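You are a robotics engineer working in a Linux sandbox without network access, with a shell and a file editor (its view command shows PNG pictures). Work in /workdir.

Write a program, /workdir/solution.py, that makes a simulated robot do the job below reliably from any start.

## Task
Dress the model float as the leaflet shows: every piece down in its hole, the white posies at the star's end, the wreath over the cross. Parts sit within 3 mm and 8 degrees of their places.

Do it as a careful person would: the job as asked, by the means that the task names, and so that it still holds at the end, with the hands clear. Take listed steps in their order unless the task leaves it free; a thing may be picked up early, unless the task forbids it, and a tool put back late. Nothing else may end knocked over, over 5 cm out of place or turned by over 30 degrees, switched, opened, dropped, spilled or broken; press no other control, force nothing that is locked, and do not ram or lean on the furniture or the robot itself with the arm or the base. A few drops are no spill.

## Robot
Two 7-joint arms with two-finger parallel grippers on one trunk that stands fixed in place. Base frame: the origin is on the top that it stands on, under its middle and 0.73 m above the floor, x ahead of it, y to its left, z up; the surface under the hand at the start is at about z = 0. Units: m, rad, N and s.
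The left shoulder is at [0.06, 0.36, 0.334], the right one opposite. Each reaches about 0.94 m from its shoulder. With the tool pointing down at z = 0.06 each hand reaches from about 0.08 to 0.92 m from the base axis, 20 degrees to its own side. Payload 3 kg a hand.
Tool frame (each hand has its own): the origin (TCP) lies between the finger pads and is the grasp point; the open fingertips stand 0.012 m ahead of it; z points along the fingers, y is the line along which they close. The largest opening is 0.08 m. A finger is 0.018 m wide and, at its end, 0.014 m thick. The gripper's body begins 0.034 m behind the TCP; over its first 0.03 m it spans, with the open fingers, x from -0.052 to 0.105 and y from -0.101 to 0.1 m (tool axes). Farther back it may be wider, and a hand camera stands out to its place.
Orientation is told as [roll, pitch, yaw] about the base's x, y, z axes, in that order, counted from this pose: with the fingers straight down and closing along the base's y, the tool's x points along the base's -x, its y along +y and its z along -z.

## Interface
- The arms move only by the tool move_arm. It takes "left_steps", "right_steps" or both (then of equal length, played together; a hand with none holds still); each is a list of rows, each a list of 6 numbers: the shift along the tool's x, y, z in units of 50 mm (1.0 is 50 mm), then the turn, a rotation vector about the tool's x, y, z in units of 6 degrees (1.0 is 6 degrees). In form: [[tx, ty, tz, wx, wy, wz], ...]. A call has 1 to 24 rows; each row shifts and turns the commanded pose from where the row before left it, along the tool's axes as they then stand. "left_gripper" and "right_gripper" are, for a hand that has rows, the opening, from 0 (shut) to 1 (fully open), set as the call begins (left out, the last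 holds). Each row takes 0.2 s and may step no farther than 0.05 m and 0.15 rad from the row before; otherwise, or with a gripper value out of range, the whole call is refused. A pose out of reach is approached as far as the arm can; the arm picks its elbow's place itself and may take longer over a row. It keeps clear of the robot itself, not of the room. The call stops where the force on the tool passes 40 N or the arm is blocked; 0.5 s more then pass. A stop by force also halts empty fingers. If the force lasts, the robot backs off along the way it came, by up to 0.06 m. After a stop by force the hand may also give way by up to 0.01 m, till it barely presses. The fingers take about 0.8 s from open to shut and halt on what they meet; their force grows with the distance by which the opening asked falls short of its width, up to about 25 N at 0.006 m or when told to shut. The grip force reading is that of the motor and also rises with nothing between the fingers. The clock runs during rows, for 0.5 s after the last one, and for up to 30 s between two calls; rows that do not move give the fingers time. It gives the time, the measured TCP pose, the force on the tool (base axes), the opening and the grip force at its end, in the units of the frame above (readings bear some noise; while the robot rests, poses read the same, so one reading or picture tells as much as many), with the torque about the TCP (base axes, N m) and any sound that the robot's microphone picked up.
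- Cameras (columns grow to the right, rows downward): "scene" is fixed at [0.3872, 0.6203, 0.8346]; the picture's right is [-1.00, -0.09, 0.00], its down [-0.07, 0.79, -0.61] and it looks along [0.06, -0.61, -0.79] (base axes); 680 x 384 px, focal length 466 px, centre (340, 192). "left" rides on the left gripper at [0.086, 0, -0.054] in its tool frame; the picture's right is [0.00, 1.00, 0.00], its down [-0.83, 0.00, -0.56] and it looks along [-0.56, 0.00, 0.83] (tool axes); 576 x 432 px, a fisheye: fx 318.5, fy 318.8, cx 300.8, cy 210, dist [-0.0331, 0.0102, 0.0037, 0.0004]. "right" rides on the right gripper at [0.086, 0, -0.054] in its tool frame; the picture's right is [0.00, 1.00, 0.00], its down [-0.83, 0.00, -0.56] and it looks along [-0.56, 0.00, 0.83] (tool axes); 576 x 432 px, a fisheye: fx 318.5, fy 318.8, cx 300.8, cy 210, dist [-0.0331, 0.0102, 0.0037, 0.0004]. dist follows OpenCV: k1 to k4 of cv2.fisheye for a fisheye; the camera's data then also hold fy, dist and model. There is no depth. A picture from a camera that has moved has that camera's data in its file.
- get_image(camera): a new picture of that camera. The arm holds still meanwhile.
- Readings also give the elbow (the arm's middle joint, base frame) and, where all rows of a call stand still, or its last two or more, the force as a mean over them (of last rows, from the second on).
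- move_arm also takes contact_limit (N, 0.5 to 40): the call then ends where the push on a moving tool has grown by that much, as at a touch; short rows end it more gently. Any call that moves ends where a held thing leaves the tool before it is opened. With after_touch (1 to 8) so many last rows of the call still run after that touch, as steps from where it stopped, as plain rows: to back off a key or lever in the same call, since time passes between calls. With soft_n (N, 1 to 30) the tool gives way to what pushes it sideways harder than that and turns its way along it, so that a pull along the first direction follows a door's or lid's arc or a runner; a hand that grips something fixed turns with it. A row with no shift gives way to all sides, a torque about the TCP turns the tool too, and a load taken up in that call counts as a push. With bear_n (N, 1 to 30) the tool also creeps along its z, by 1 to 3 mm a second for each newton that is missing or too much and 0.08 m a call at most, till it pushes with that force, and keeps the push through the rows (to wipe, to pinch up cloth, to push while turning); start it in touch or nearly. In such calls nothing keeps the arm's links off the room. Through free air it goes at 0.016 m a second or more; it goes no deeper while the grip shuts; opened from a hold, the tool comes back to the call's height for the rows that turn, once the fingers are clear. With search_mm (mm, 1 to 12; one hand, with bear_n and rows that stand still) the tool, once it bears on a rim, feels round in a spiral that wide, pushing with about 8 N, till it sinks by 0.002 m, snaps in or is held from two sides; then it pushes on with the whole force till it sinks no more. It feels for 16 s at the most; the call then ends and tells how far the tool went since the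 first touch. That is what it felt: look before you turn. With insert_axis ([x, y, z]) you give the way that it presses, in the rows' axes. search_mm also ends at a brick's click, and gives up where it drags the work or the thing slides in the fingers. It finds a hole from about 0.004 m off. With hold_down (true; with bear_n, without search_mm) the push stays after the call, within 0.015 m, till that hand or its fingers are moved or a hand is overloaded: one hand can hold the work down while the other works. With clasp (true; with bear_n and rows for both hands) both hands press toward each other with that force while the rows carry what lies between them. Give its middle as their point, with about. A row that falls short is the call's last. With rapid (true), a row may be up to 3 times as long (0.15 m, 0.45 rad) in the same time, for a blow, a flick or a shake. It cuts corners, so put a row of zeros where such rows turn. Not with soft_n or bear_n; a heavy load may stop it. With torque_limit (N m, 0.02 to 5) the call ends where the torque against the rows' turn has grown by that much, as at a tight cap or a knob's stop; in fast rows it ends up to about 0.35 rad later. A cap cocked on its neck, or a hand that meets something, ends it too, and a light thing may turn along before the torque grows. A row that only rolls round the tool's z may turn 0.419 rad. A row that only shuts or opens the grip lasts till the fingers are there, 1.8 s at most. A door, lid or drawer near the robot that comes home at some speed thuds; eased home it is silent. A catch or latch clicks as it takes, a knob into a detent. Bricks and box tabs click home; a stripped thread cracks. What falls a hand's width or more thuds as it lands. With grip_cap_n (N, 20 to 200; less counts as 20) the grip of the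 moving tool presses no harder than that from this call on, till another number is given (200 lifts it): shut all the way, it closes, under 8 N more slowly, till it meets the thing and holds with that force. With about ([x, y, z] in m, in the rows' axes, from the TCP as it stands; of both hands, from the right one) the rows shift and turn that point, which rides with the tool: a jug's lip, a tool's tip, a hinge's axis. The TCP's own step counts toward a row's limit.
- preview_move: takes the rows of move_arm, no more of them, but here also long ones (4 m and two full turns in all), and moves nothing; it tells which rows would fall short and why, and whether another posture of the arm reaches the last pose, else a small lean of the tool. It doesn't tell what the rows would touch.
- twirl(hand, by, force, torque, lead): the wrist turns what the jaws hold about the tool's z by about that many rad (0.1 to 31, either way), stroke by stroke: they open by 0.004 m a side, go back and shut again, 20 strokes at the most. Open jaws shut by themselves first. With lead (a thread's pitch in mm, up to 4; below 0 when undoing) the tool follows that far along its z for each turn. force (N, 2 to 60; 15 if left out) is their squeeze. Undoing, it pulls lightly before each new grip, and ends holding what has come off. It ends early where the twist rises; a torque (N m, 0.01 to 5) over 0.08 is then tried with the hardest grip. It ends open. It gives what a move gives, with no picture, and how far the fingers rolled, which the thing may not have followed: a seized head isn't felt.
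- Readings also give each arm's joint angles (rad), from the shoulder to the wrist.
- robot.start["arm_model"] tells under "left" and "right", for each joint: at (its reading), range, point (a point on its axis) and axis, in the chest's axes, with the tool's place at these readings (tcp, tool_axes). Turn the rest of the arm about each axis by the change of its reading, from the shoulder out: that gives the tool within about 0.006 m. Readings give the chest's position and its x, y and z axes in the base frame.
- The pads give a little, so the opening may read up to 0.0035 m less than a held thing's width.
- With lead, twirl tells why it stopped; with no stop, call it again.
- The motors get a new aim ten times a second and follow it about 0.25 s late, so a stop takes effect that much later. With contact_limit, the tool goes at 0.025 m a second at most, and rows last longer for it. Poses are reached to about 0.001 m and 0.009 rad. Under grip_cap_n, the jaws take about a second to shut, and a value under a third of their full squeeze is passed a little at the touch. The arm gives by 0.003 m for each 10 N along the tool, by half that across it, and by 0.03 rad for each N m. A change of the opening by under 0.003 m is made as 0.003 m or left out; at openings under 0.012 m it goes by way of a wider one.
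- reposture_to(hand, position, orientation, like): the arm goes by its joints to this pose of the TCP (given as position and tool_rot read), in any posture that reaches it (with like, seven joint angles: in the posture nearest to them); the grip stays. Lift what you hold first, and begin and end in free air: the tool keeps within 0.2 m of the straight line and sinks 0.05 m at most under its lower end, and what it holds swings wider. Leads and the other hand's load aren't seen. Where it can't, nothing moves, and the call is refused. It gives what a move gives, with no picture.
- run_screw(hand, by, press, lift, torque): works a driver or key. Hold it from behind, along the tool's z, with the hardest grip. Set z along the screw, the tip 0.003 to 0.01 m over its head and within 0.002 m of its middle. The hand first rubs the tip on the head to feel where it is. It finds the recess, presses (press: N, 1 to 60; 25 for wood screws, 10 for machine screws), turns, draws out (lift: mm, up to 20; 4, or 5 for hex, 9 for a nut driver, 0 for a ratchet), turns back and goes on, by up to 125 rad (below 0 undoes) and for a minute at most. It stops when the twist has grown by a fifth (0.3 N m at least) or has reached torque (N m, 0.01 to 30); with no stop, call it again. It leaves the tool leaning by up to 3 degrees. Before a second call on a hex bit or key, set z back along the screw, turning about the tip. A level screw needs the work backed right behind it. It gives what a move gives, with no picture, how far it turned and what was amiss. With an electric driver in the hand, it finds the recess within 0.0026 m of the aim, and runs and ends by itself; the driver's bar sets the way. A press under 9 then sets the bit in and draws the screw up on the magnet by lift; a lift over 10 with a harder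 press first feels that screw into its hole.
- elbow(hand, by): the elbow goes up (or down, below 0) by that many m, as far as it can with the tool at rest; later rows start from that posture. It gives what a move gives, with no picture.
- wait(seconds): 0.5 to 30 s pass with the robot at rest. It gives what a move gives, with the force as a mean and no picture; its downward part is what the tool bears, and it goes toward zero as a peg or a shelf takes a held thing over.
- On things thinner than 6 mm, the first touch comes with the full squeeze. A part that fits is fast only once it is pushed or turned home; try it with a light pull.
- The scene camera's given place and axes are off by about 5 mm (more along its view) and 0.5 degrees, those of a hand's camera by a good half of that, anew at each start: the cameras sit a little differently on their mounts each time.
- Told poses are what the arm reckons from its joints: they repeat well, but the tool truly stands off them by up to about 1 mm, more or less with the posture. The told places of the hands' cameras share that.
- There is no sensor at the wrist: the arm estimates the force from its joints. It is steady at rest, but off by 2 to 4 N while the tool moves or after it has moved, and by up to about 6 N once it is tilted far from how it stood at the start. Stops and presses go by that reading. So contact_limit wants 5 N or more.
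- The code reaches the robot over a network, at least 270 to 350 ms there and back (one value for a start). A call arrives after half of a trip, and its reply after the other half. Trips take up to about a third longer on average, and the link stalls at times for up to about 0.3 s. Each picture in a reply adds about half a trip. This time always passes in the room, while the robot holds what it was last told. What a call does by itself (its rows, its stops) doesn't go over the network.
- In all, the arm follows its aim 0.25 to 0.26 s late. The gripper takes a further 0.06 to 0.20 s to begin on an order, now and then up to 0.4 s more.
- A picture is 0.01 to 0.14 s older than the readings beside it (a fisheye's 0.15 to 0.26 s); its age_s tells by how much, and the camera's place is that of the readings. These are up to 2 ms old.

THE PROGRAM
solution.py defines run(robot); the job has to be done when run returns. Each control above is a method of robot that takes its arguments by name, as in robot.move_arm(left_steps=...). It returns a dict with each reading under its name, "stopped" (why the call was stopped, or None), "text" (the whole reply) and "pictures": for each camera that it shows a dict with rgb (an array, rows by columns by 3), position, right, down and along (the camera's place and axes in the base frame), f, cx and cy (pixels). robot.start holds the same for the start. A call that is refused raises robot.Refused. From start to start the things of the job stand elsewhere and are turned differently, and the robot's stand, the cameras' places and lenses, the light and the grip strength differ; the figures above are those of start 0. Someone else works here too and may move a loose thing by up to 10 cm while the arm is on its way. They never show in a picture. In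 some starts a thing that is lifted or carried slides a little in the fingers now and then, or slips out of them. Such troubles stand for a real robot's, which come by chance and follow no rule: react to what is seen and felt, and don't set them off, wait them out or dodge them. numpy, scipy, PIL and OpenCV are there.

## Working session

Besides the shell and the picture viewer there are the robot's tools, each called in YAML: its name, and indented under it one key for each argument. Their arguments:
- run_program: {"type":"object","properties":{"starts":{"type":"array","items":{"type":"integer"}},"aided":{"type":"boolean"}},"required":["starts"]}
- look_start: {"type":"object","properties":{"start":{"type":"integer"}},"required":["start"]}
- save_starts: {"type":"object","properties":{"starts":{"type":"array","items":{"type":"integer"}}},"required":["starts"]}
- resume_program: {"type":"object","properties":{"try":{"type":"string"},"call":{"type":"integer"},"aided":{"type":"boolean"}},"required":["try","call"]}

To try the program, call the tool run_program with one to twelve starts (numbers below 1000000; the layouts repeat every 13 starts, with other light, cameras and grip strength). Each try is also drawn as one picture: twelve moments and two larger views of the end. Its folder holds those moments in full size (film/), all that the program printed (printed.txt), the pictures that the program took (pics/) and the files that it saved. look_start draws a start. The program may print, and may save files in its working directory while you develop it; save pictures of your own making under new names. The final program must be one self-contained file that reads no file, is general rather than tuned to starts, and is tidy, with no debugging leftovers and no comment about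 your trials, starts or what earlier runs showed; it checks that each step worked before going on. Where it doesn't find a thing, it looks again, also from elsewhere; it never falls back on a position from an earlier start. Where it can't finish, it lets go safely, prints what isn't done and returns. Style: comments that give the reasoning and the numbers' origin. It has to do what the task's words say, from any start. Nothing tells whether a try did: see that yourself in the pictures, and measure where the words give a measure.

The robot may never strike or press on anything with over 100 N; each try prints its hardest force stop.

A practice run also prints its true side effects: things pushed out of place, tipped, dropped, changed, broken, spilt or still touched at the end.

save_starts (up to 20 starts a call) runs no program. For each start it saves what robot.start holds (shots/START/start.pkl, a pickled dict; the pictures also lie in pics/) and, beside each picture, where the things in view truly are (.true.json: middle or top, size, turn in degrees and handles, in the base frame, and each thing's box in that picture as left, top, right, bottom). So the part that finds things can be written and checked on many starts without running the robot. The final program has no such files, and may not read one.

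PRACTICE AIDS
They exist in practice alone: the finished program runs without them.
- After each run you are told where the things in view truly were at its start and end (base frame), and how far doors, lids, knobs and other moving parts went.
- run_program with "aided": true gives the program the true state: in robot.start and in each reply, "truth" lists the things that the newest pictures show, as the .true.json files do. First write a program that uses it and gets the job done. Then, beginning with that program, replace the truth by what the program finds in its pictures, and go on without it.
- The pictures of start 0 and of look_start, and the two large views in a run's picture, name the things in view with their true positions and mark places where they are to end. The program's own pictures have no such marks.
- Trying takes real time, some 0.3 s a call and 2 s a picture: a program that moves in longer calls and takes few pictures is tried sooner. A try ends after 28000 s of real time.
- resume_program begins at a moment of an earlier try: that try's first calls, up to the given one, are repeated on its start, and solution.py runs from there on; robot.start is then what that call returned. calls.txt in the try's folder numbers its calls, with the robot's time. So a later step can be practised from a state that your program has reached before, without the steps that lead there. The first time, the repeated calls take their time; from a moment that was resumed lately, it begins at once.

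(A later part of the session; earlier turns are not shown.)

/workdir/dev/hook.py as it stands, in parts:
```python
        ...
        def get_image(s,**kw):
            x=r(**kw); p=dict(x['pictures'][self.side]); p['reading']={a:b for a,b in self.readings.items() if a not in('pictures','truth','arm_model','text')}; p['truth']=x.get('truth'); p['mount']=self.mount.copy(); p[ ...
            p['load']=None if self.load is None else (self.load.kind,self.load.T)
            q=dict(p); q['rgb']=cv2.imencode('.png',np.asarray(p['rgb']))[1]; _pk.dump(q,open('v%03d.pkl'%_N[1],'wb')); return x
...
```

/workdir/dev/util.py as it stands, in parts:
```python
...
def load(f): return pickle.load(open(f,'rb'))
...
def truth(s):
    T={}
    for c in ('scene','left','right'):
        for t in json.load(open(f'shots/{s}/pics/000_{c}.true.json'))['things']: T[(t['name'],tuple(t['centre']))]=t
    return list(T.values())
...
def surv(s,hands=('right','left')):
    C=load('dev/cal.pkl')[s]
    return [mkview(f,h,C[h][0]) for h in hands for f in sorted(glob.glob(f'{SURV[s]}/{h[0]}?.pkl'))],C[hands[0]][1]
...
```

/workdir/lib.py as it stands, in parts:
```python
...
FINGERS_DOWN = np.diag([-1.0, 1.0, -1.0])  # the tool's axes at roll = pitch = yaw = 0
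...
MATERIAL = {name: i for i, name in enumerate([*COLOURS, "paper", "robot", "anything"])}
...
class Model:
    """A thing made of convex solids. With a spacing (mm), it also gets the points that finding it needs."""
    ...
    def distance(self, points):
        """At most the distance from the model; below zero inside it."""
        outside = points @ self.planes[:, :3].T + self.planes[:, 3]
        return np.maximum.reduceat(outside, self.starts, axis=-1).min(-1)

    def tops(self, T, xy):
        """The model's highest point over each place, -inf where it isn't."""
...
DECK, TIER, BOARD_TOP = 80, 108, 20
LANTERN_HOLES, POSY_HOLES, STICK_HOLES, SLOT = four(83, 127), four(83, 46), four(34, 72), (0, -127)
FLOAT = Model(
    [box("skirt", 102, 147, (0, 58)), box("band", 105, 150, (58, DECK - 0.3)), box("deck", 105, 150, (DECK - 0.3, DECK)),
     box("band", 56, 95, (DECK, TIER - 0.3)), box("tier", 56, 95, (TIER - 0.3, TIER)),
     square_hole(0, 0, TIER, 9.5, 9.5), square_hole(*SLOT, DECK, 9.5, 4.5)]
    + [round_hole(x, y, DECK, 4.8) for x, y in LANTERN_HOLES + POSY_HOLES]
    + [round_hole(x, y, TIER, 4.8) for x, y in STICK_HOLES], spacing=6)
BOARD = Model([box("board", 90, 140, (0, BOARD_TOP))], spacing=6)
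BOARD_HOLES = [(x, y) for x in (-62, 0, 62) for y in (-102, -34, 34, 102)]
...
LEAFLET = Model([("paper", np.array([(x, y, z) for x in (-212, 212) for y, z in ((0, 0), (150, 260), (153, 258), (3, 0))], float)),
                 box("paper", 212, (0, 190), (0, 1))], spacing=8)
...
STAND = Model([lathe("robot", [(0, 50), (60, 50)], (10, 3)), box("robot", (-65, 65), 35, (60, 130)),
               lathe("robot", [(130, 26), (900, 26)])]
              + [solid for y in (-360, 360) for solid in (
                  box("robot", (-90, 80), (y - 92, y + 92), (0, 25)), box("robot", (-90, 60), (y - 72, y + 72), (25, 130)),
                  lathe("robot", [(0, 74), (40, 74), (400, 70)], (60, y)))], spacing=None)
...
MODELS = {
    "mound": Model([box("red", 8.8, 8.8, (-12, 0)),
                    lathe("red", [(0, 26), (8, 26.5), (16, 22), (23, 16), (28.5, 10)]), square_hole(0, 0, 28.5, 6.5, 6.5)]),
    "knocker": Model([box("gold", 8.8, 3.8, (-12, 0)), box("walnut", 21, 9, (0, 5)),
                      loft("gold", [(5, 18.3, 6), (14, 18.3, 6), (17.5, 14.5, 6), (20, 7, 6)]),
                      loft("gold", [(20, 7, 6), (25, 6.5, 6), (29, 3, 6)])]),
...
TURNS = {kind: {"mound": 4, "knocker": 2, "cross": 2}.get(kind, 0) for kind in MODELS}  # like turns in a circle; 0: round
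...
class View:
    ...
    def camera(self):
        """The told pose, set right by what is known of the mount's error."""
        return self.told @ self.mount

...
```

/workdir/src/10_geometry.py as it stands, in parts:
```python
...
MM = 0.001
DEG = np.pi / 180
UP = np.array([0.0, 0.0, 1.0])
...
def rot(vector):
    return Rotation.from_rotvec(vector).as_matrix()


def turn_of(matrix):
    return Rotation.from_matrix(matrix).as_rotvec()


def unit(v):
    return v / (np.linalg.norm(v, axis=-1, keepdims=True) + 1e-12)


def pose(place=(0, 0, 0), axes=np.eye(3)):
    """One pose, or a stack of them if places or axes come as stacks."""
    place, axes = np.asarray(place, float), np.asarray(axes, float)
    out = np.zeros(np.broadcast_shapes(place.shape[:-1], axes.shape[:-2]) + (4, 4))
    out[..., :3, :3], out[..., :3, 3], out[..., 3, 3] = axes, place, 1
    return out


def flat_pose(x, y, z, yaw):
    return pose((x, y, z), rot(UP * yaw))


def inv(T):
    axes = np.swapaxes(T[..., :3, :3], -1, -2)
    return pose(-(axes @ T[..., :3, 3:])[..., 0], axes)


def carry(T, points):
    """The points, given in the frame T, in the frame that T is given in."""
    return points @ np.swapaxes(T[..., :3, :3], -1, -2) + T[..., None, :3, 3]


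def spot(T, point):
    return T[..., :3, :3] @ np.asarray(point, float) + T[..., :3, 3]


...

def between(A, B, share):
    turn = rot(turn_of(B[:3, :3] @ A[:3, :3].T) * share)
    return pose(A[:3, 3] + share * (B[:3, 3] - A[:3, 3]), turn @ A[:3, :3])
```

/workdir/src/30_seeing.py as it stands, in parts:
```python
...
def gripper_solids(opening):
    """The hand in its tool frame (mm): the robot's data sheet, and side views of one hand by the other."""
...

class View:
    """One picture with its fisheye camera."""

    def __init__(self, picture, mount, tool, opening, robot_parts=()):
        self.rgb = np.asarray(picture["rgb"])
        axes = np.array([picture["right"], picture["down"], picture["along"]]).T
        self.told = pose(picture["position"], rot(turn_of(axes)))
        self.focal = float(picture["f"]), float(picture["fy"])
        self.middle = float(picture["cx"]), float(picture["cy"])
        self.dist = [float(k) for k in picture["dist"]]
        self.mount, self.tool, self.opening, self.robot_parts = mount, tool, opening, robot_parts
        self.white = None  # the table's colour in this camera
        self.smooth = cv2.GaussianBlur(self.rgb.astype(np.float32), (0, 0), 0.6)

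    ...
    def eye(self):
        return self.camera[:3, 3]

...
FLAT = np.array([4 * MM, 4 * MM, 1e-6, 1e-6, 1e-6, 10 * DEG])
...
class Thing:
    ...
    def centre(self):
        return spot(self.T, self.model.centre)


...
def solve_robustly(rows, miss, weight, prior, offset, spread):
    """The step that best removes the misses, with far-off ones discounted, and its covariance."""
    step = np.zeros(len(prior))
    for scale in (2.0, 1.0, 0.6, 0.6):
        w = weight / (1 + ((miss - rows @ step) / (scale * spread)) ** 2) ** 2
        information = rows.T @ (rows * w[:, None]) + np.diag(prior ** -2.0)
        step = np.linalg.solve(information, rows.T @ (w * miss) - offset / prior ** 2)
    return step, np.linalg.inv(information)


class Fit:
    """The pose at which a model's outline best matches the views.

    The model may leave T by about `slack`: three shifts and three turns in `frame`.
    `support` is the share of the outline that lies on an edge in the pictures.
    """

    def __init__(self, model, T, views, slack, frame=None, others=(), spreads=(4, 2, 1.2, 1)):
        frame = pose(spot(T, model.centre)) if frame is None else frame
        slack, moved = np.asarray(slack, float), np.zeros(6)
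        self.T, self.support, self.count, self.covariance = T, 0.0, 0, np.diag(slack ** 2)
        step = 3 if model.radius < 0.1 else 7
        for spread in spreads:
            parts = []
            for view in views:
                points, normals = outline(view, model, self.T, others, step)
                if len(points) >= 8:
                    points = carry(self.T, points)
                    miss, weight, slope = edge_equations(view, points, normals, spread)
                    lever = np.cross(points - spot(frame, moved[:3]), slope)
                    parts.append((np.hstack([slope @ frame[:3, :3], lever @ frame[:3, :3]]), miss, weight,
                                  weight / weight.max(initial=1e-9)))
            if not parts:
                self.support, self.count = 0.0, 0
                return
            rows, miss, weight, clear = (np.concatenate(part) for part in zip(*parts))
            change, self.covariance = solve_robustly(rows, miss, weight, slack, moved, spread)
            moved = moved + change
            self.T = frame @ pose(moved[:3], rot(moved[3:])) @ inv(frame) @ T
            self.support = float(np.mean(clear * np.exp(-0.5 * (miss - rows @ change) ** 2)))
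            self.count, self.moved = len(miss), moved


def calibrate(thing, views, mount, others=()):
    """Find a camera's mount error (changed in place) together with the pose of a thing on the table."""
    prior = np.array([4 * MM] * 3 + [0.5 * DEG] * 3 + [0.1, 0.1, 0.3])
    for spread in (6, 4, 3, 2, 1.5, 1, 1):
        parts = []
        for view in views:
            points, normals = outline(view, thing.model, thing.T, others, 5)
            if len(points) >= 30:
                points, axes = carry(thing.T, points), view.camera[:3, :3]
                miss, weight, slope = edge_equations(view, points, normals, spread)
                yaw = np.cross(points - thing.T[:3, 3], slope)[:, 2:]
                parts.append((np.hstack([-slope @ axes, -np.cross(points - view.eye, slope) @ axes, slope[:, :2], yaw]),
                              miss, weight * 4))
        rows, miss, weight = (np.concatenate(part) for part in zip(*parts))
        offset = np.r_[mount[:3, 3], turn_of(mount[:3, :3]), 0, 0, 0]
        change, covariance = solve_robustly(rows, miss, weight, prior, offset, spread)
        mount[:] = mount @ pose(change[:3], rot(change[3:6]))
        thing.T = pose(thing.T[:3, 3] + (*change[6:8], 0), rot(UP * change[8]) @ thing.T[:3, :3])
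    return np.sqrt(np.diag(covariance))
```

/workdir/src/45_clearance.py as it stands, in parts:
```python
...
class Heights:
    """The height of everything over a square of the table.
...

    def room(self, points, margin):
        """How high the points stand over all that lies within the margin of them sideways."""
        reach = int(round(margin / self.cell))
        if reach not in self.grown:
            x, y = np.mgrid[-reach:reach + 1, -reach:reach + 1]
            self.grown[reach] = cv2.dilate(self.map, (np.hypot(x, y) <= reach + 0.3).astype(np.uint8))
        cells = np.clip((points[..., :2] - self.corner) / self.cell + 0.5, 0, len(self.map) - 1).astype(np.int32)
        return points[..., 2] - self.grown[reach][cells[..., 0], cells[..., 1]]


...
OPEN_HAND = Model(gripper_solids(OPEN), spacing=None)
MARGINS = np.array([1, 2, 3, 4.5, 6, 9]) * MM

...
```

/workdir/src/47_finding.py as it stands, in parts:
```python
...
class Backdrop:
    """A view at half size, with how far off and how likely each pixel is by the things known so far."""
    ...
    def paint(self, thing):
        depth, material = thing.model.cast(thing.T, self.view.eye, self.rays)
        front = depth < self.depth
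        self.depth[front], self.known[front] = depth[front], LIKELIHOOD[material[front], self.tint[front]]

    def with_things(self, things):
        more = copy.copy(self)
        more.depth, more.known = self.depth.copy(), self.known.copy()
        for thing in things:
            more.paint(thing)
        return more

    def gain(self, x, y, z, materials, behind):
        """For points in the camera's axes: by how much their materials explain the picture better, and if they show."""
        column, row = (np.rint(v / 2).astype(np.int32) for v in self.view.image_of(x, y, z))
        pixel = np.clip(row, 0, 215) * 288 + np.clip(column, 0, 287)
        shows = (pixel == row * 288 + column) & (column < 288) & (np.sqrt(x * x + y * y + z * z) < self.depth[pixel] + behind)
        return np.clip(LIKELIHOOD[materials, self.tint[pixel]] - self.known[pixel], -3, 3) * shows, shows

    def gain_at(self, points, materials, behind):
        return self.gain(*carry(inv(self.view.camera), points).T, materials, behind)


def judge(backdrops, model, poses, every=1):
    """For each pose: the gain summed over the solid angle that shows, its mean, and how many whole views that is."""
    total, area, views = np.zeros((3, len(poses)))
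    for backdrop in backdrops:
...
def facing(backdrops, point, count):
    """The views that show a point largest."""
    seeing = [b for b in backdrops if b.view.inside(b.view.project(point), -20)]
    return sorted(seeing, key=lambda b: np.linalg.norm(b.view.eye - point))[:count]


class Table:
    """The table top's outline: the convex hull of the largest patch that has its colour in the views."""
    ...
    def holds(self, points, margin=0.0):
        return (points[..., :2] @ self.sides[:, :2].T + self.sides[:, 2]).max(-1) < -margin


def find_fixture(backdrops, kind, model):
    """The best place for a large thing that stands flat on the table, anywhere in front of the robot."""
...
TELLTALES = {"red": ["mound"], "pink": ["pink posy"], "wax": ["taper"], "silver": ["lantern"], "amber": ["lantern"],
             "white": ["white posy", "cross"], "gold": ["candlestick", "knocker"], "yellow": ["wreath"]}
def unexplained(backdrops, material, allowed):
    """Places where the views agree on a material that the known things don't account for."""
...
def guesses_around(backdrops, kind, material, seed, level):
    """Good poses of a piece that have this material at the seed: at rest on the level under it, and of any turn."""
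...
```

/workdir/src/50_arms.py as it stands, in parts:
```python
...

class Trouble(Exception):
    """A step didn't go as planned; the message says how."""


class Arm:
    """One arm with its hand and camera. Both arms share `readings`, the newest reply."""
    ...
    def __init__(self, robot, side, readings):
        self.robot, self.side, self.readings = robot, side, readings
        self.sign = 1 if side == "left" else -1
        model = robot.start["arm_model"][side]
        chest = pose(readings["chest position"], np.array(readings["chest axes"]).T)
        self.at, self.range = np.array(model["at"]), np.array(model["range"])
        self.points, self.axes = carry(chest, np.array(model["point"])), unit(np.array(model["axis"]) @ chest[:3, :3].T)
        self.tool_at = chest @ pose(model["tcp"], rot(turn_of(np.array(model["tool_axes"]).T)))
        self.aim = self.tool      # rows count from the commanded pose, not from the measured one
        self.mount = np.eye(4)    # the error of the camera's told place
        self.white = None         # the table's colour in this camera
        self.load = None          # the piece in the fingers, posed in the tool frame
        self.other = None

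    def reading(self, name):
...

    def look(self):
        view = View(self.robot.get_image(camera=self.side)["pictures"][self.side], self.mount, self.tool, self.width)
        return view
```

```bash
cd /workdir && export OMP_NUM_THREADS=1 && python -c "
from dev.util import *
V,_=surv(5)
for v in V:
    T=v.tool; print(v.name,(T[:3,3]*1e3).round(),np.degrees(Rotation.from_matrix(T[:3,:3]@FINGERS_DOWN).as_euler('xyz')).round(),'eye',(v.eye*1e3).round(),'along',v.camera[:3,2].round(2),np.array(v.p['reading'][('left' if v.name[0]=='l' else 'right')+'_joint angles']).round(1))
for s in range(13):
    r=load(f'shots/{s}/start.pkl'); print(s,np.round(r['left_position'],2),np.round(r['right_position'],2),np.round(r['chest position'],3),np.round(r['arm_model']['left']['point'][0],3), [ (t['centre'],t['yaw']) for t in truth(s) if t['name']=='model float'])
print(r['arm_model']['left']['range'])
"; cat runs/009_start3/log.txt | cut -c1-190 | head -60
```

```text
r0 [ 689. -272.  297.] [ 0. 34. 45.] eye [ 662. -302.  394.] along [ 0.01  0.   -1.  ] [ 0.3  0.7 -0.1  1.2 -0.3  1.8 -0.6]
r1 [ 696. -150.  299.] [ 0. 26. -0.] eye [ 641. -154.  389.] along [ 0.16 -0.   -0.99] [0.3 0.8 0.  0.9 0.1 1.8 0.3]
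r2 [ 579. -408.  297.] [ -0.  34. -45.] eye [ 548. -384.  394.] along [-0.   -0.01 -1.  ] [-0.2  0.3 -0.1  1.8  0.3  1.6  0.5]
r3 [459.  28. 297.] [ 0. 34. 45.] eye [432.  -2. 394.] along [ 0.  0. -1.] [ 0.6  0.5  0.2  1.5 -0.1  1.8  0. ]
r4 [435. -10. 300.] [  0.  28. -60.] eye [407.  31. 392.] along [ 0.05 -0.1  -0.99] [ 0.5 -0.1  0.1  2.3  0.6  1.   1.3]
r5 [445. -20. 276.] [  0.  17. 110.] eye [469. -82. 358.] along [-0.1   0.28 -0.95] [ 0.6  0.   0.2  2.2 -0.3  1.1 -1. ]
r6 [579. -91. 187.] [-0. 34. 45.] eye [ 552. -121.  284.] along [ 0.01 -0.   -1.  ] [ 0.5  0.6  0.1  1.5 -0.2  1.6 -0.2]
r7 [ 709. -221.  167.] [ 0. 34. 45.] eye [ 682. -251.  265.] along [ 0.  0. -1.] [ 0.3  0.9 -0.   1.  -0.2  1.7 -0.5]
l0 [310. 300. 300.] [ 0. 28. -0.] eye [264. 298. 391.] along [ 0.11  0.   -0.99] [ 0.1 -0.6  0.1  2.7  0.1  1.5  0.1]
l1 [479.  48. 297.] [ 0. 34. 45.] eye [453.  20. 392.] along [ 0.  0. -1.] [0.3 0.1 0.2 2.1 0.6 1.2 1. ]
l2 [459. -29. 297.] [ -0.  34. -45.] eye [432.  -4. 392.] along [ 0.01 -0.01 -1.  ] [ 0.6  0.5  0.2  1.5 -0.1  1.8  0. ]
l3 [408.  35. 289.] [   0.   23. -120.] eye [436.  82. 375.] along [-0.1  -0.18 -0.98] [ 0.6 -0.1  0.3  2.3 -0.4  1.1 -1. ]
l4 [174. 194. 298.] [   0.   20. -135.] eye [216. 235. 381.] along [-0.18 -0.18 -0.97] [ 1.  -1.2  0.3  3.  -0.1  1.4 -1.3]
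l5 [229. 172. 297.] [ -0.  34. -45.] eye [202. 196. 392.] along [ 0.   -0.01 -1.  ] [ 0.5 -0.5  0.3  2.6  0.1  1.6 -0.1]
l6 [329. 142. 177.] [  0.  34. -45.] eye [302. 166. 272.] along [ 0. -0. -1.] [ 0.5  0.   0.2  2.5 -0.1  1.3 -0. ]
l7 [140. 183. 210.] [  0.  17. -90.] eye [140. 245. 290.] along [ 0.   -0.3  -0.95] [ 0.4 -1.3  1.   3.   0.8  1.5 -1. ]
0 [0.65 0.24 0.36] [ 0.6  -0.21  0.38] [-0.   -0.    0.33] [0.06 0.36 0.  ] [([0.446, -0.024, 0.054], 136.0)]
1 [0.57 0.19 0.36] [ 0.51 -0.23  0.34] [ 0.   -0.    0.33] [0.06 0.36 0.  ] [([0.406, -0.005, 0.054], 134.0)]
2 [0.6  0.27 0.33] [ 0.57 -0.27  0.37] [ 0.   -0.    0.33] [0.06 0.36 0.  ] [([0.399, -0.036, 0.054], 150.0)]
3 [0.59 0.33 0.29] [ 0.59 -0.25  0.29] [-0.    0.    0.33] [0.06 0.36 0.  ] [([0.451, 0.031, 0.054], -60.0)]
4 [0.6  0.28 0.36] [ 0.61 -0.23  0.38] [-0.   -0.    0.33] [0.06 0.36 0.  ] [([0.434, 0.013, 0.054], 140.0)]
5 [0.65 0.23 0.37] [ 0.62 -0.2   0.36] [0.   0.   0.33] [0.06 0.36 0.  ] [([0.384, -0.036, 0.054], 130.0)]
6 [0.57 0.32 0.37] [ 0.6  -0.17  0.33] [-0.   -0.    0.33] [0.06 0.36 0.  ] [([0.429, 0.018, 0.054], 138.0)]
7 [0.59 0.31 0.3 ] [ 0.6  -0.18  0.35] [0.   0.   0.33] [0.06 0.36 0.  ] [([0.42, 0.043, 0.054], 132.0)]
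8 [0.46 0.28 0.36] [ 0.62 -0.22  0.35] [-0.    0.    0.33] [0.06 0.36 0.  ] [([0.422, -0.003, 0.054], -50.0)]
9 [0.6  0.32 0.37] [ 0.62 -0.27  0.39] [-0.    0.    0.33] [0.06 0.36 0.  ] [([0.417, -0.004, 0.054], -28.0)]
10 [0.49 0.21 0.32] [ 0.64 -0.2   0.36] [-0.   -0.    0.33] [0.06 0.36 0.  ] [([0.433, 0.01, 0.054], 143.0)]
11 [0.61 0.34 0.31] [ 0.58 -0.22  0.3 ] [ 0.   -0.    0.33] [0.06 0.36 0.  ] [([0.413, -0.017, 0.054], 124.0)]
12 [0.53 0.31 0.39] [ 0.5  -0.21  0.33] [-0.    0.    0.33] [0.06 0.36 0.  ] [([0.455, 0.01, 0.054], -41.0)]
[[-2.86234, 2.86234], [-1.72788, 1.72788], [-2.86234, 2.86234], [0.10472, 3.03687], [-2.86234, 2.86234], [-0.57596, 3.12414], [-3.64774, 2.07694]]
  [1] t2 l move n6  [419.4 459.9 359.6] q [-0.1 -0.6 -0.2  2.5 -0.1  1.2 -0.2] F [ 0.7 -0.3  0.1] w79.9 
  [2] t5 r move n7  [ 420.7 -459.7  359.9] q [-0.1 -0.6 -0.2  2.5 -0.1  1.2 -0.2] F [ 0.7 -1.6 -0.2] w79.9 
[('white posy', array([ 0.64, -0.33,  0.01])), ('pink posy', array([ 0.74, -0.24,  0.01])), ('knocker', array([ 0.75, -0.07,  0.01]))]
white posy clear 0.009000000000000001 0.9540705243411258 [ 0.07  0.34 -0.94] -0.9659258262890682 0.23s
path 20 0.05s planned q [[-0.2  0.4  0.2  2.1  0.5  0.6 -1.8]]
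  [3] t13 r move n20 {'gripper': 0.369} [ 637.2 -347.2  129.6] q [ 0.1  0.4 -0.1  2.1  0.7  0.7 -1.9] F [-0.2 -2.5 -0.3] w29.2 
   st None [ 0.02 -0.69  0.25]
  [4] look right v001
  [5] t19 r move n4 {'contact_limit': 6} [ 638.5 -337.7   15.9] q [ 0.1  0.7 -0.   2.   0.8  0.5 -2.1] F [-0.2 -4.2 -0.4] w29.2 
None
  [6] t20 r move n1 {'gripper': 0.0} [ 638.5 -337.7   15.7] q [ 0.1  0.7 -0.   2.   0.8  0.5 -2.1] F [-0.1 -4.  -0.4] w20.7 
  [7] look right v002
  [8] t23 r move n4  [ 639.  -338.    55.6] q [ 0.1  0.6 -0.1  2.1  0.8  0.6 -2. ] F [ 0.3 -2.5 -1.1] w20.7 
  [9] look right v003
handover 6 0.34s
[[-0.47 -0.67 -0.58  0.54]
 [-0.54 -0.31  0.79  0.  ]
 [-0.7   0.68 -0.21  0.24]
 [ 0.    0.    0.    1.  ]] 
 [[-0.18  0.92 -0.35  0.54]
 [ 0.83 -0.05 -0.56  0.03]
 [-0.53 -0.39 -0.75  0.25]
 [ 0.    0.    0.    1.  ]]
path 10 0.11s planned q [[-0.   0.6  0.4  1.8  1.   1.5 -1.6]]
  [10] t29 r move n21  [534.9   4.1 238.7] q [ 0.1  0.6  0.2  1.8  1.1  1.6 -1.6] F [ 1.4 -6.6 -2.8] w20.7 
   st None [-0.46 -0.13  0.1 ]
  [11] look right v004
path 16 0.06s planned q [[ 0.2  0.2  0.2  1.9  0.7  1.3 -1.4]]
  [12] t34 l move n16 {'gripper': 0.5} [572.8  75.6 321.8] q [ 0.3  0.2 -0.   1.9  0.7  1.4 -1.5] F [-0.9  2.3 -0.9] w40.1 
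   st None [-0.2  -0.55 -0.13]
  [13] look left v005
  [14] look right v006
every row is in reach
  [15] t40 l move n2 {'contact_limit': 6} [541.3  25.9 254.6] q [ 0.4  0.3  0.   2.   0.8  1.2 -1.5] F [-1.1  0.1 -1.3] w40.1 
None
  [16] look left v007
  [17] look right v008
  [18] t43 l move n1 {'gripper': 0.0} [541.6  26.  254.6] q [ 0.4  0.3  0.   2.   0.8  1.2 -1.5] F [ 0.2  0.7 -0.4] w27.5 
  [19] look left v009
  [20] t45 r move n1 {'gripper': 0.419} [534.8   3.9 238.6] q [ 0.1  0.6  0.2  1.8  1.1  1.6 -1.6] F [ 0.7 -7.2 -2.5] w33.7 
  [21] t47 r move n4  [581.9 -59.1 255.7] q [ 0.1  0.6  0.1  1.7  1.1  1.7 -1.6] F [ 0.6 -3.7 -2.6] w33.7 
None
  [22] look left v010
  [23] look right v011
path 16 0.05s planned q [[-0.2 -0.6 -0.   2.5 -0.   1.2 -0.2]]
  [24] t54 r move n24  [ 419.8 -460.6  359.7] q [-0.2 -0.6 -0.1  2.6 -0.   1.2 -0.2] F [ 0.1 -3.3 -1.9] w33.7 
   st None [-0.2 -0.6 -0.3]
path 16 0.06s planned q [[ 0.8  0.4  0.1  1.9 -0.1  1.  -0.2]]
  [25] t58 l move n16  [452.8 -64.1 176.2] q [ 0.9  0.4 -0.1  1.9 -0.   1.  -0.2] F [ 1.8 -0.5  0. ] w27.5 
   st None [-0.11 -0.26  0.68]
  [26] t59 l move n1  [452.4 -63.2 144.9] q [ 0.9  0.4 -0.1  1.9 -0.   1.  -0.2] F [ 0.3 -1.   1.1] w27.5 
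  [27] look left v012
  [28] t62 l move n6 {'contact_limit': 6} [452.7 -64.1 126.7] q [ 0.9  0.5 -0.1  1.9 -0.   0.9 -0.2] F [ 0.8 -2.6  2.9] w27.5 stopped in row 6 (left hand): the force on the tool changed by a
stopped in row 6 (left hand): the force on the tool changed by as much as was asked; the commanded pose now lies on the row's line, as far along as the tool got [-0.21 -0.26  1.18]
  [29] look left v013
  [30] t64 l move n1 {'gripper': 0.463} [452.6 -64.1 126.6] q [ 0.9  0.5 -0.1  1.9 -0.   0.9 -0.2] F [ 0.8 -2.5  2.3] w37.7 
  [31] t66 l move n4  [452.8 -63.9 196.8] q [ 0.9  0.4 -0.1  1.9 -0.   1.1 -0.2] F [ 1.3  0.3 -1.1] w37.7 
  [32] look left v014
path 14 0.05s planned q [[-0.2 -0.6 -0.   2.5 -0.   1.2 -0.3]]
  [33] t72 l move n23  [418.6 459.1 362.4] q [ 0.3 -0.7 -0.5  2.5 -0.3  1.2  0. ] F [ 1.2 -1.2  0.5] w37.7 
```

```bash
cd /workdir && python - <<'EOF'
import re
def sub(f,a,b,n=1):
    s=open(f).read(); assert s.count(a)>=1,(f,a); open(f,'w').write(s.replace(a,b) if n==0 else s.replace(a,b,n))
# geometry
sub('src/10_geometry.py','''def between(A, B, share):''','''def turned_like(goal, T, turns):
    """The goal, spun about its z as near to T as a thing with so many like turns (0: a round one) allows."""
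    change = inv(goal) @ T
    spin = np.arctan2(change[1, 0] - change[0, 1], change[0, 0] + change[1, 1])
    return goal @ flat_pose(0, 0, 0, np.round(spin * turns / (2 * np.pi)) * 2 * np.pi / turns if turns else spin)


def between(A, B, share):''')
# seeing
sub('src/30_seeing.py','''class View:''','''# The camera in the tool frame, from the data sheet: its axes are the picture's right, its down and its view.
CAMERA = pose((0.086, 0, -0.054), rot(turn_of([[0, -0.83, -0.56], [1, 0, 0], [0, -0.56, 0.83]])))


class View:''')
sub('src/30_seeing.py','self.opening, self.robot_parts = mount, tool, opening, robot_parts','self.opening, self.robot_parts = mount, tool, opening, list(robot_parts)')
sub('src/30_seeing.py','''    `support` is the share of the outline that lies on an edge in the pictures.
''','''    `support` is the share of the outline that lies on an edge in the pictures, and `weakest`
    that share among the edges that face the worst way: a box that slid along its side keeps the others.
''')
sub('src/30_seeing.py','''        slack, moved = np.asarray(slack, float), np.zeros(6)
        self.T, self.support, self.count, self.covariance = T, 0.0, 0, np.diag(slack ** 2)
''','''        self.T, self.support, self.weakest, self.count = T, 0.0, 1.0, 0
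        moved = np.zeros(6)
''')
sub('src/30_seeing.py','''            if not parts:
                self.support, self.count = 0.0, 0
                return
''','''            if not parts:
                return
''')
sub('src/30_seeing.py','''            change, self.covariance = solve_robustly(rows, miss, weight, slack, moved, spread)
''','''            change = solve_robustly(rows, miss, weight, slack, moved, spread)
''')
sub('src/30_seeing.py','''            self.support = float(np.mean(clear * np.exp(-0.5 * (miss - rows @ change) ** 2)))
            self.count, self.moved = len(miss), moved
''','''        on_edge = clear * np.exp(-0.5 * (miss - rows @ change) ** 2)
        facing_way = (unit(rows[:, :2]) @ rot(np.outer(np.arange(0, 180, 15) * DEG, UP))[:, :2, 0].T) ** 4
        self.support, self.count = on_edge.mean(), len(miss)
        self.weakest = ((on_edge @ facing_way + 6) / (facing_way.sum(0) + 6)).min()  # under six points prove nothing
''')
sub('src/30_seeing.py',''', with far-off ones discounted, and its covariance."""''',''', with far-off ones discounted."""''')
sub('src/30_seeing.py','''    return step, np.linalg.inv(information)''','''    return step''')
sub('src/30_seeing.py','''        change, covariance = solve_robustly(rows, miss, weight, prior, offset, spread)''','''        change = solve_robustly(rows, miss, weight, prior, offset, spread)''')
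sub('src/30_seeing.py','''    return np.sqrt(np.diag(covariance))
''','')
sub('src/30_seeing.py','''        rows, miss, weight = (np.concatenate(part) for part in zip(*parts))
        offset''','''        if not parts:
            return
        rows, miss, weight = (np.concatenate(part) for part in zip(*parts))
        offset''')
# clearance
sub('src/45_clearance.py','''    def room(self, points, margin):
        """How high the points stand over all that lies within the margin of them sideways."""
        reach = int(round(margin / self.cell))
        if reach not in self.grown:
            x, y = np.mgrid[-reach:reach + 1, -reach:reach + 1]
            self.grown[reach] = cv2.dilate(self.map, (np.hypot(x, y) <= reach + 0.3).astype(np.uint8))
        cells = np.clip((points[..., :2] - self.corner) / self.cell + 0.5, 0, len(self.map) - 1).astype(np.int32)
        return points[..., 2] - self.grown[reach][cells[..., 0], cells[..., 1]]
''','''    def widened(self, margin):
        reach = int(round(margin / self.cell))
        if reach not in self.grown:
            x, y = np.mgrid[-reach:reach + 1, -reach:reach + 1]
            self.grown[reach] = cv2.dilate(self.map, (np.hypot(x, y) <= reach + 0.3).astype(np.uint8))
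        return self.grown[reach]

    def at_least(self, heights):
        higher = copy.copy(self)
        higher.map, higher.grown = np.maximum(self.map, heights), {}
        return higher

    def room(self, points, margin):
        """How high the points stand over all that lies within the margin of them sideways."""
        cells = np.clip((points[..., :2] - self.corner) / self.cell + 0.5, 0, len(self.map) - 1).astype(np.int32)
        return points[..., 2] - self.widened(margin)[cells[..., 0], cells[..., 1]]


def table_map(things):
    """A coarse map of all that the arms can reach."""
    return Heights(things, (0.3, 0), 0.8, 5 * MM)


def spot_map(things, middle):
    """A fine map, wide enough for a leaning hand."""
    return Heights(things, middle, 0.24, MM)
''')
sub('src/45_clearance.py','''MARGINS = np''','''STAND_MAP = table_map([Thing("stand", STAND, np.eye(4))])
UNSEEN = STAND_MAP.at_least(0.27)  # the leaflet and the cross on the float, the tallest things, are 0.263 m high
MARGINS = np''')
EOF
cat > src/48_scene.py <<'EOF'


# ---------------------------------------------------------------- what lies where

class Trouble(Exception):
    """A step didn't go as planned; the message says how."""


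class Place:
    """Where a piece is to end, in the float's frame, its step in the leaflet, and the place that carries it."""

    def __init__(self, step, kind, xy, z, on=None):
        self.step, self.kind, self.T, self.on = step, kind, pose(np.array([*xy, z]) * MM), on


def leaflet_order():
    mound = Place(1, "mound", (0, 0), TIER)
    sticks = [Place(2, "candlestick", xy, TIER) for xy in STICK_HOLES]
    cross = Place(6, "cross", (0, 0), TIER + 28.5, on=mound)
    return [mound, Place(1, "knocker", SLOT, DECK), *sticks,
            *(Place(3, "white posy" if y < 0 else "pink posy", (x, y), DECK) for x, y in POSY_HOLES),
            *(Place(4, "lantern", xy, DECK) for xy in LANTERN_HOLES),
            *(Place(5, "taper", xy, TIER + 41, on=stick) for xy, stick in zip(STICK_HOLES, sticks)),
            cross, Place(7, "wreath", (0, 0), TIER + 28.5 + 92, on=cross)]


PLACES = leaflet_order()
# How far a thing may be from where it was seen before: about the error of a view from far off.
SETTLED = np.array([2 * MM, 2 * MM, 1e-6, 1e-6, 1e-6, 1 * DEG])


def overlap(piece, thing):
    """How deep a piece, but for its pin, reaches into another thing."""
    body = piece.model.skin[piece.model.skin[:, 2] > 0]
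    return -thing.model.distance(carry(inv(thing.T) @ piece.T, body)).min()


def sits_at(kind, T, goal, within):
    """Whether a piece at T is within so many metres and 6 degrees of the goal; the task allows 8."""
    miss = inv(turned_like(goal, T, TURNS[kind])) @ T
    return np.linalg.norm(miss[:3, 3]) < within and np.linalg.norm(turn_of(miss[:3, :3])) < 6 * DEG


class Scene:
    """Everything on the table, as last seen. It begins with the table and the float."""

    def __init__(self, views, arms):
        self.arms, self.stand = arms, Thing("stand", STAND, np.eye(4))
        self.boards, self.leaflet, self.loose, self.seated = [], None, [], {}
        self.table = Table([Backdrop(view) for view in views])
        self.float = find_fixture([Backdrop(view, self.table, [self.stand]) for view in views[::2]], "float", FLOAT)
        if self.float is None:
            raise Trouble("the float isn't to be seen")

    @property
    def fixtures(self):
        return [thing for thing in (self.stand, self.float, self.leaflet, *self.boards) if thing]

    @property
    def things(self):
        return [*self.fixtures, *self.seated.values(), *self.loose]

    def but(self, thing):
        return [other for other in self.things if other is not thing]

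    def around(self, thing, reach=0.12):
        """The other things that could hide a part of this one."""
        return [other for other in self.but(thing)
                if np.linalg.norm(other.centre - thing.centre) < other.model.radius + thing.model.radius + reach]

    def heights(self):
        return table_map(self.things)

    def safe_heights(self):
        """The heights that hold even if a thing has been moved by 10 cm since it was seen."""
        return STAND_MAP.at_least(table_map(self.but(self.stand)).widened(0.1))

    def missing(self, kind):
        known = self.things + [arm.load for arm in self.arms if arm.load]
        return sum(place.kind == kind for place in PLACES) - sum(thing.kind == kind for thing in known)

    def goal(self, place):
        return self.float.T @ place.T

    def seat(self, place):
        """Note a place as filled. What carries it must be there, too."""
        self.seated[place] = Thing(place.kind, MODELS[place.kind], self.goal(place))
        if place.on:
            self.seat(place.on)

    def could_hold_piece(self, points):
        free = self.table.holds(points, 5 * MM) & (points[:, 2] > 0)
        for thing in self.fixtures:
            free &= thing.model.distance(carry(inv(thing.T), points)) > (0 if thing.kind in ("float", "board") else 0.012)
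        return free

    def level(self, xy):
        """The height of the face under a place."""
        return max([0.0] + [thing.model.tops(thing.T, xy[None, :2])[0] for thing in (self.float, *self.boards)])

    def fit(self, thing, views, **options):
        fit = Fit(thing.model, thing.T, views, thing.slack, others=self.around(thing), **options)
        thing.T, thing.support = fit.T, fit.support
        return fit

    def confirm(self, views):
        """Measure the float and the boards anew, as far as they show; what is stuck in them goes along."""
        for thing in (self.float, *self.boards):
            fit = Fit(thing.model, thing.T, views, SETTLED, others=self.around(thing), spreads=(5, 2.5, 1.2))
            if fit.count < 40:
                continue
            if fit.weakest < 0.3 or np.linalg.norm((fit.T - thing.T)[:3, 3]) > 8 * MM:
                raise Trouble(f"the {thing.kind} isn't where it was")
            for piece in (*self.seated.values(), *self.loose):
                if thing.model.distance(spot(inv(thing.T) @ piece.T, (0, 0, -5 * MM))) < 0 and piece.T[2, 2] > 0.99:
                    piece.T = fit.T @ inv(thing.T) @ piece.T
            thing.T = fit.T
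        for place, piece in self.seated.items():
            piece.T = self.goal(place)

    def take_stock(self, views, earlier):
        """Find all the rest. From an earlier scene come the float's heading and the places that were filled."""
        backdrops = [Backdrop(view, self.table, self.fixtures) for view in views]
        ends = [self.float.T, self.float.T @ flat_pose(0, 0, 0, np.pi)]
        if earlier:
            self.float.T = max(ends, key=lambda T: T[:3, 0] @ earlier.float.T[:3, 0])
        else:  # only the star's end has a slot; the other one is bare deck
            slot = np.array([(x, SLOT[1] + y, DECK) for x in (-6, -3, 0, 3, 6) for y in (-1.5, 1.5)]) * MM
            self.float.T = min(ends, key=lambda T: sum(b.likelihood_at(carry(T, slot), "deck") for b in backdrops))
        for _ in range(2):
            if board := find_fixture(backdrops, "board", BOARD):
                self.fit(board, views, spreads=(8, 6, 4, 2, 1))
                self.boards.append(board)
                for backdrop in backdrops:
                    backdrop.paint(board)
        self.leaflet = find_fixture(backdrops, "leaflet", LEAFLET)
        backdrops = [b.with_things([self.leaflet] if self.leaflet else []) for b in backdrops]
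        self.keep_seated(earlier.seated if earlier else [], backdrops)
        backdrops = [b.with_things(self.seated.values()) for b in backdrops]
        self.find_pieces(backdrops, [Thing(p.kind, p.model, p.T, p.slack) for p in earlier.loose] if earlier else [])
        return backdrops

    def keep_seated(self, places, backdrops):
        """Take these places as filled, but for those where the pictures clearly show no such piece."""
        pieces = {place: Thing(place.kind, MODELS[place.kind], self.goal(place)) for place in places}
        bare = [b.with_things(pieces.values()) for b in backdrops]
        for hidden, backdrop in zip(bare, backdrops):
            hidden.known = backdrop.known
        for place, piece in pieces.items():
            _, mean, views = np.ravel(judge(bare, piece.model, piece.T[None]))
            if mean > 0.5 or views < 1:
                self.seat(place)

    def possible(self, guess):
        """Whether a piece can lie so: on the table, and not sunk in anything."""
        return (self.could_hold_piece(guess.centre[None])[0] and carry(guess.T, guess.model.corners)[:, 2].min() > -6 * MM
                and all(overlap(guess, other) < 5 * MM for other in self.around(guess, 0)))

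    def rate(self, guess, backdrops):
        """How well a guess at a piece matches in colour and outline once it is fitted."""
        self.fit(guess, [b.view for b in backdrops])
        total, mean, views = np.ravel(judge(backdrops, guess.model, guess.T[None]))
        # With three more freedoms a leaning pose always matches a little better.
        return (mean > 1 and views > 1.2 and self.possible(guess)) * total * guess.support * (1 if guess.slack is FLAT else 0.85)

    def find_pieces(self, backdrops, guesses=()):
        """Add the missing pieces that the views show: first the guesses and those in holes, then those anywhere."""
        guesses = [*guesses, *(Thing(p.kind, MODELS[p.kind], self.goal(p)) for p in PLACES if p not in self.seated)]
        for board, hole in itertools.product(self.boards, BOARD_HOLES):
            guesses += [Thing(kind, model, board.T @ pose(np.array([*hole, BOARD_TOP]) * MM)) for kind, model in MODELS.items()]
        self.accept([(guess, facing(backdrops, guess.centre, 5)) for guess in guesses], backdrops, 1.5, 0.5)
        for least in (1.7, 1.0):
            guesses = []
            for material, kinds in TELLTALES.items():
                kinds = [kind for kind in kinds if self.missing(kind) > 0]
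                for seed in unexplained(backdrops, material, self.could_hold_piece) if kinds else []:
                    seeing = facing(backdrops, seed, 5)
                    guesses += [(guess, seeing) for kind in kinds
                                for guess in guesses_around(seeing, kind, material, seed, self.level(seed)) if self.possible(guess)]
            self.accept(guesses, backdrops, least, 0.33)
        for piece, place in itertools.product(list(self.loose), PLACES):
            if piece.kind == place.kind and sits_at(place.kind, piece.T, self.goal(place), 4 * MM):
                self.loose.remove(piece)
                self.seat(place)

    def accept(self, guesses, backdrops, least_gain, least_support):
        """Take the clearest guess against its rivals, let it explain its pixels away, and go on with the next."""
        while guesses := self.ranked(guesses, least_gain):
            leader, seeing = guesses[0]
            rivals = [guess for guess, _ in guesses if np.linalg.norm(guess.centre - leader.centre) < 0.025]
            guesses = [pair for pair in guesses if pair[0] not in rivals]
            best, best_rate = None, 0
            for count, guess in enumerate(rivals[:30]):
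                # A true pose has over 0.6 of its outline on edges as a rule; a false one that has the right colours, 0.4.
                if count >= 4 and best and best.support > 0.6:
                    break
                rate = self.rate(guess, seeing)
                if rate > best_rate and guess.support > least_support:
                    best, best_rate = guess, rate
            if best:
                self.loose.append(best)
                for backdrop in backdrops:
                    backdrop.paint(best)

    def ranked(self, guesses, least):
        """The guesses that are still open and explain enough, the best first and each only once."""
        scored, kept = [], []
        for guess, seeing in guesses:
            if self.missing(guess.kind) > 0 and all(np.linalg.norm(guess.centre - p.centre) > 0.012 for p in self.loose):
                total, mean, _ = np.ravel(judge(seeing, guess.model, guess.T[None]))
                if mean > least:
                    scored.append((total / len(seeing) * (1 if guess.slack is FLAT else 0.8), guess, seeing))
        for _, guess, seeing in sorted(scored, key=lambda entry: -entry[0]):
            if not any(guess.kind == other.kind and guess.slack is other.slack and guess.T[:3, 2] @ other.T[:3, 2] > 0.97
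                       and np.linalg.norm(guess.centre - other.centre) < 3 * MM
                       and not (TURNS[guess.kind] and abs(guess.T[:3, 0] @ other.T[:3, 0]) < 0.97) for other, _ in kept):
                kept.append((guess, seeing))
        return kept
EOF
python - <<'EOF'
def sub(f,a,b,n=1):
    s=open(f).read(); assert s.count(a)>=1,(f,a); open(f,'w').write(s.replace(a,b) if n==0 else s.replace(a,b,n))
f='/workdir/src/47_finding.py'
sub(f,'''        return self.gain(*carry(inv(self.view.camera), points).T, materials, behind)
''','''        return self.gain(*carry(inv(self.view.camera), points).T, materials, behind)

    def likelihood_at(self, points, material):
        """How much more the points that show look like this material than like a hole."""
        return np.sum(self.gain_at(points, MATERIAL[material], 3 * MM)[0] - self.gain_at(points, MATERIAL["hole"], 3 * MM)[0])
''')
f='/workdir/src/50_arms.py'
sub(f,'''class Trouble(Exception):
    """A step didn't go as planned; the message says how."""


''','')
sub(f,'''        self.white = None         # the table's colour in this camera
        self.load = None          # the piece in the fingers, posed in the tool frame
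        self.other = None
''','''        self.calibrated = False
        self.white = None         # the table's colour in this camera
        self.load = None          # the piece in the fingers
        self.other = None
''')
sub(f,'''    def look(self):
        view = View(self.robot.get_image(camera=self.side)["pictures"][self.side], self.mount, self.tool, self.width)
        return view
''','''    def look(self):
        other_hand = Thing("hand", Model(gripper_solids(self.other.width), spacing=None), self.other.tool)
        picture = self.robot.get_image(camera=self.side)["pictures"][self.side]
        view = View(picture, self.mount, self.tool, self.width, [other_hand])
        view.white = self.white
        return view

    @property
    def held(self):
        """The load in the base frame."""
        return Thing(self.load.kind, self.load.model, self.tool @ self.load.T)
''')
EOF
```

```text
(no output)
```

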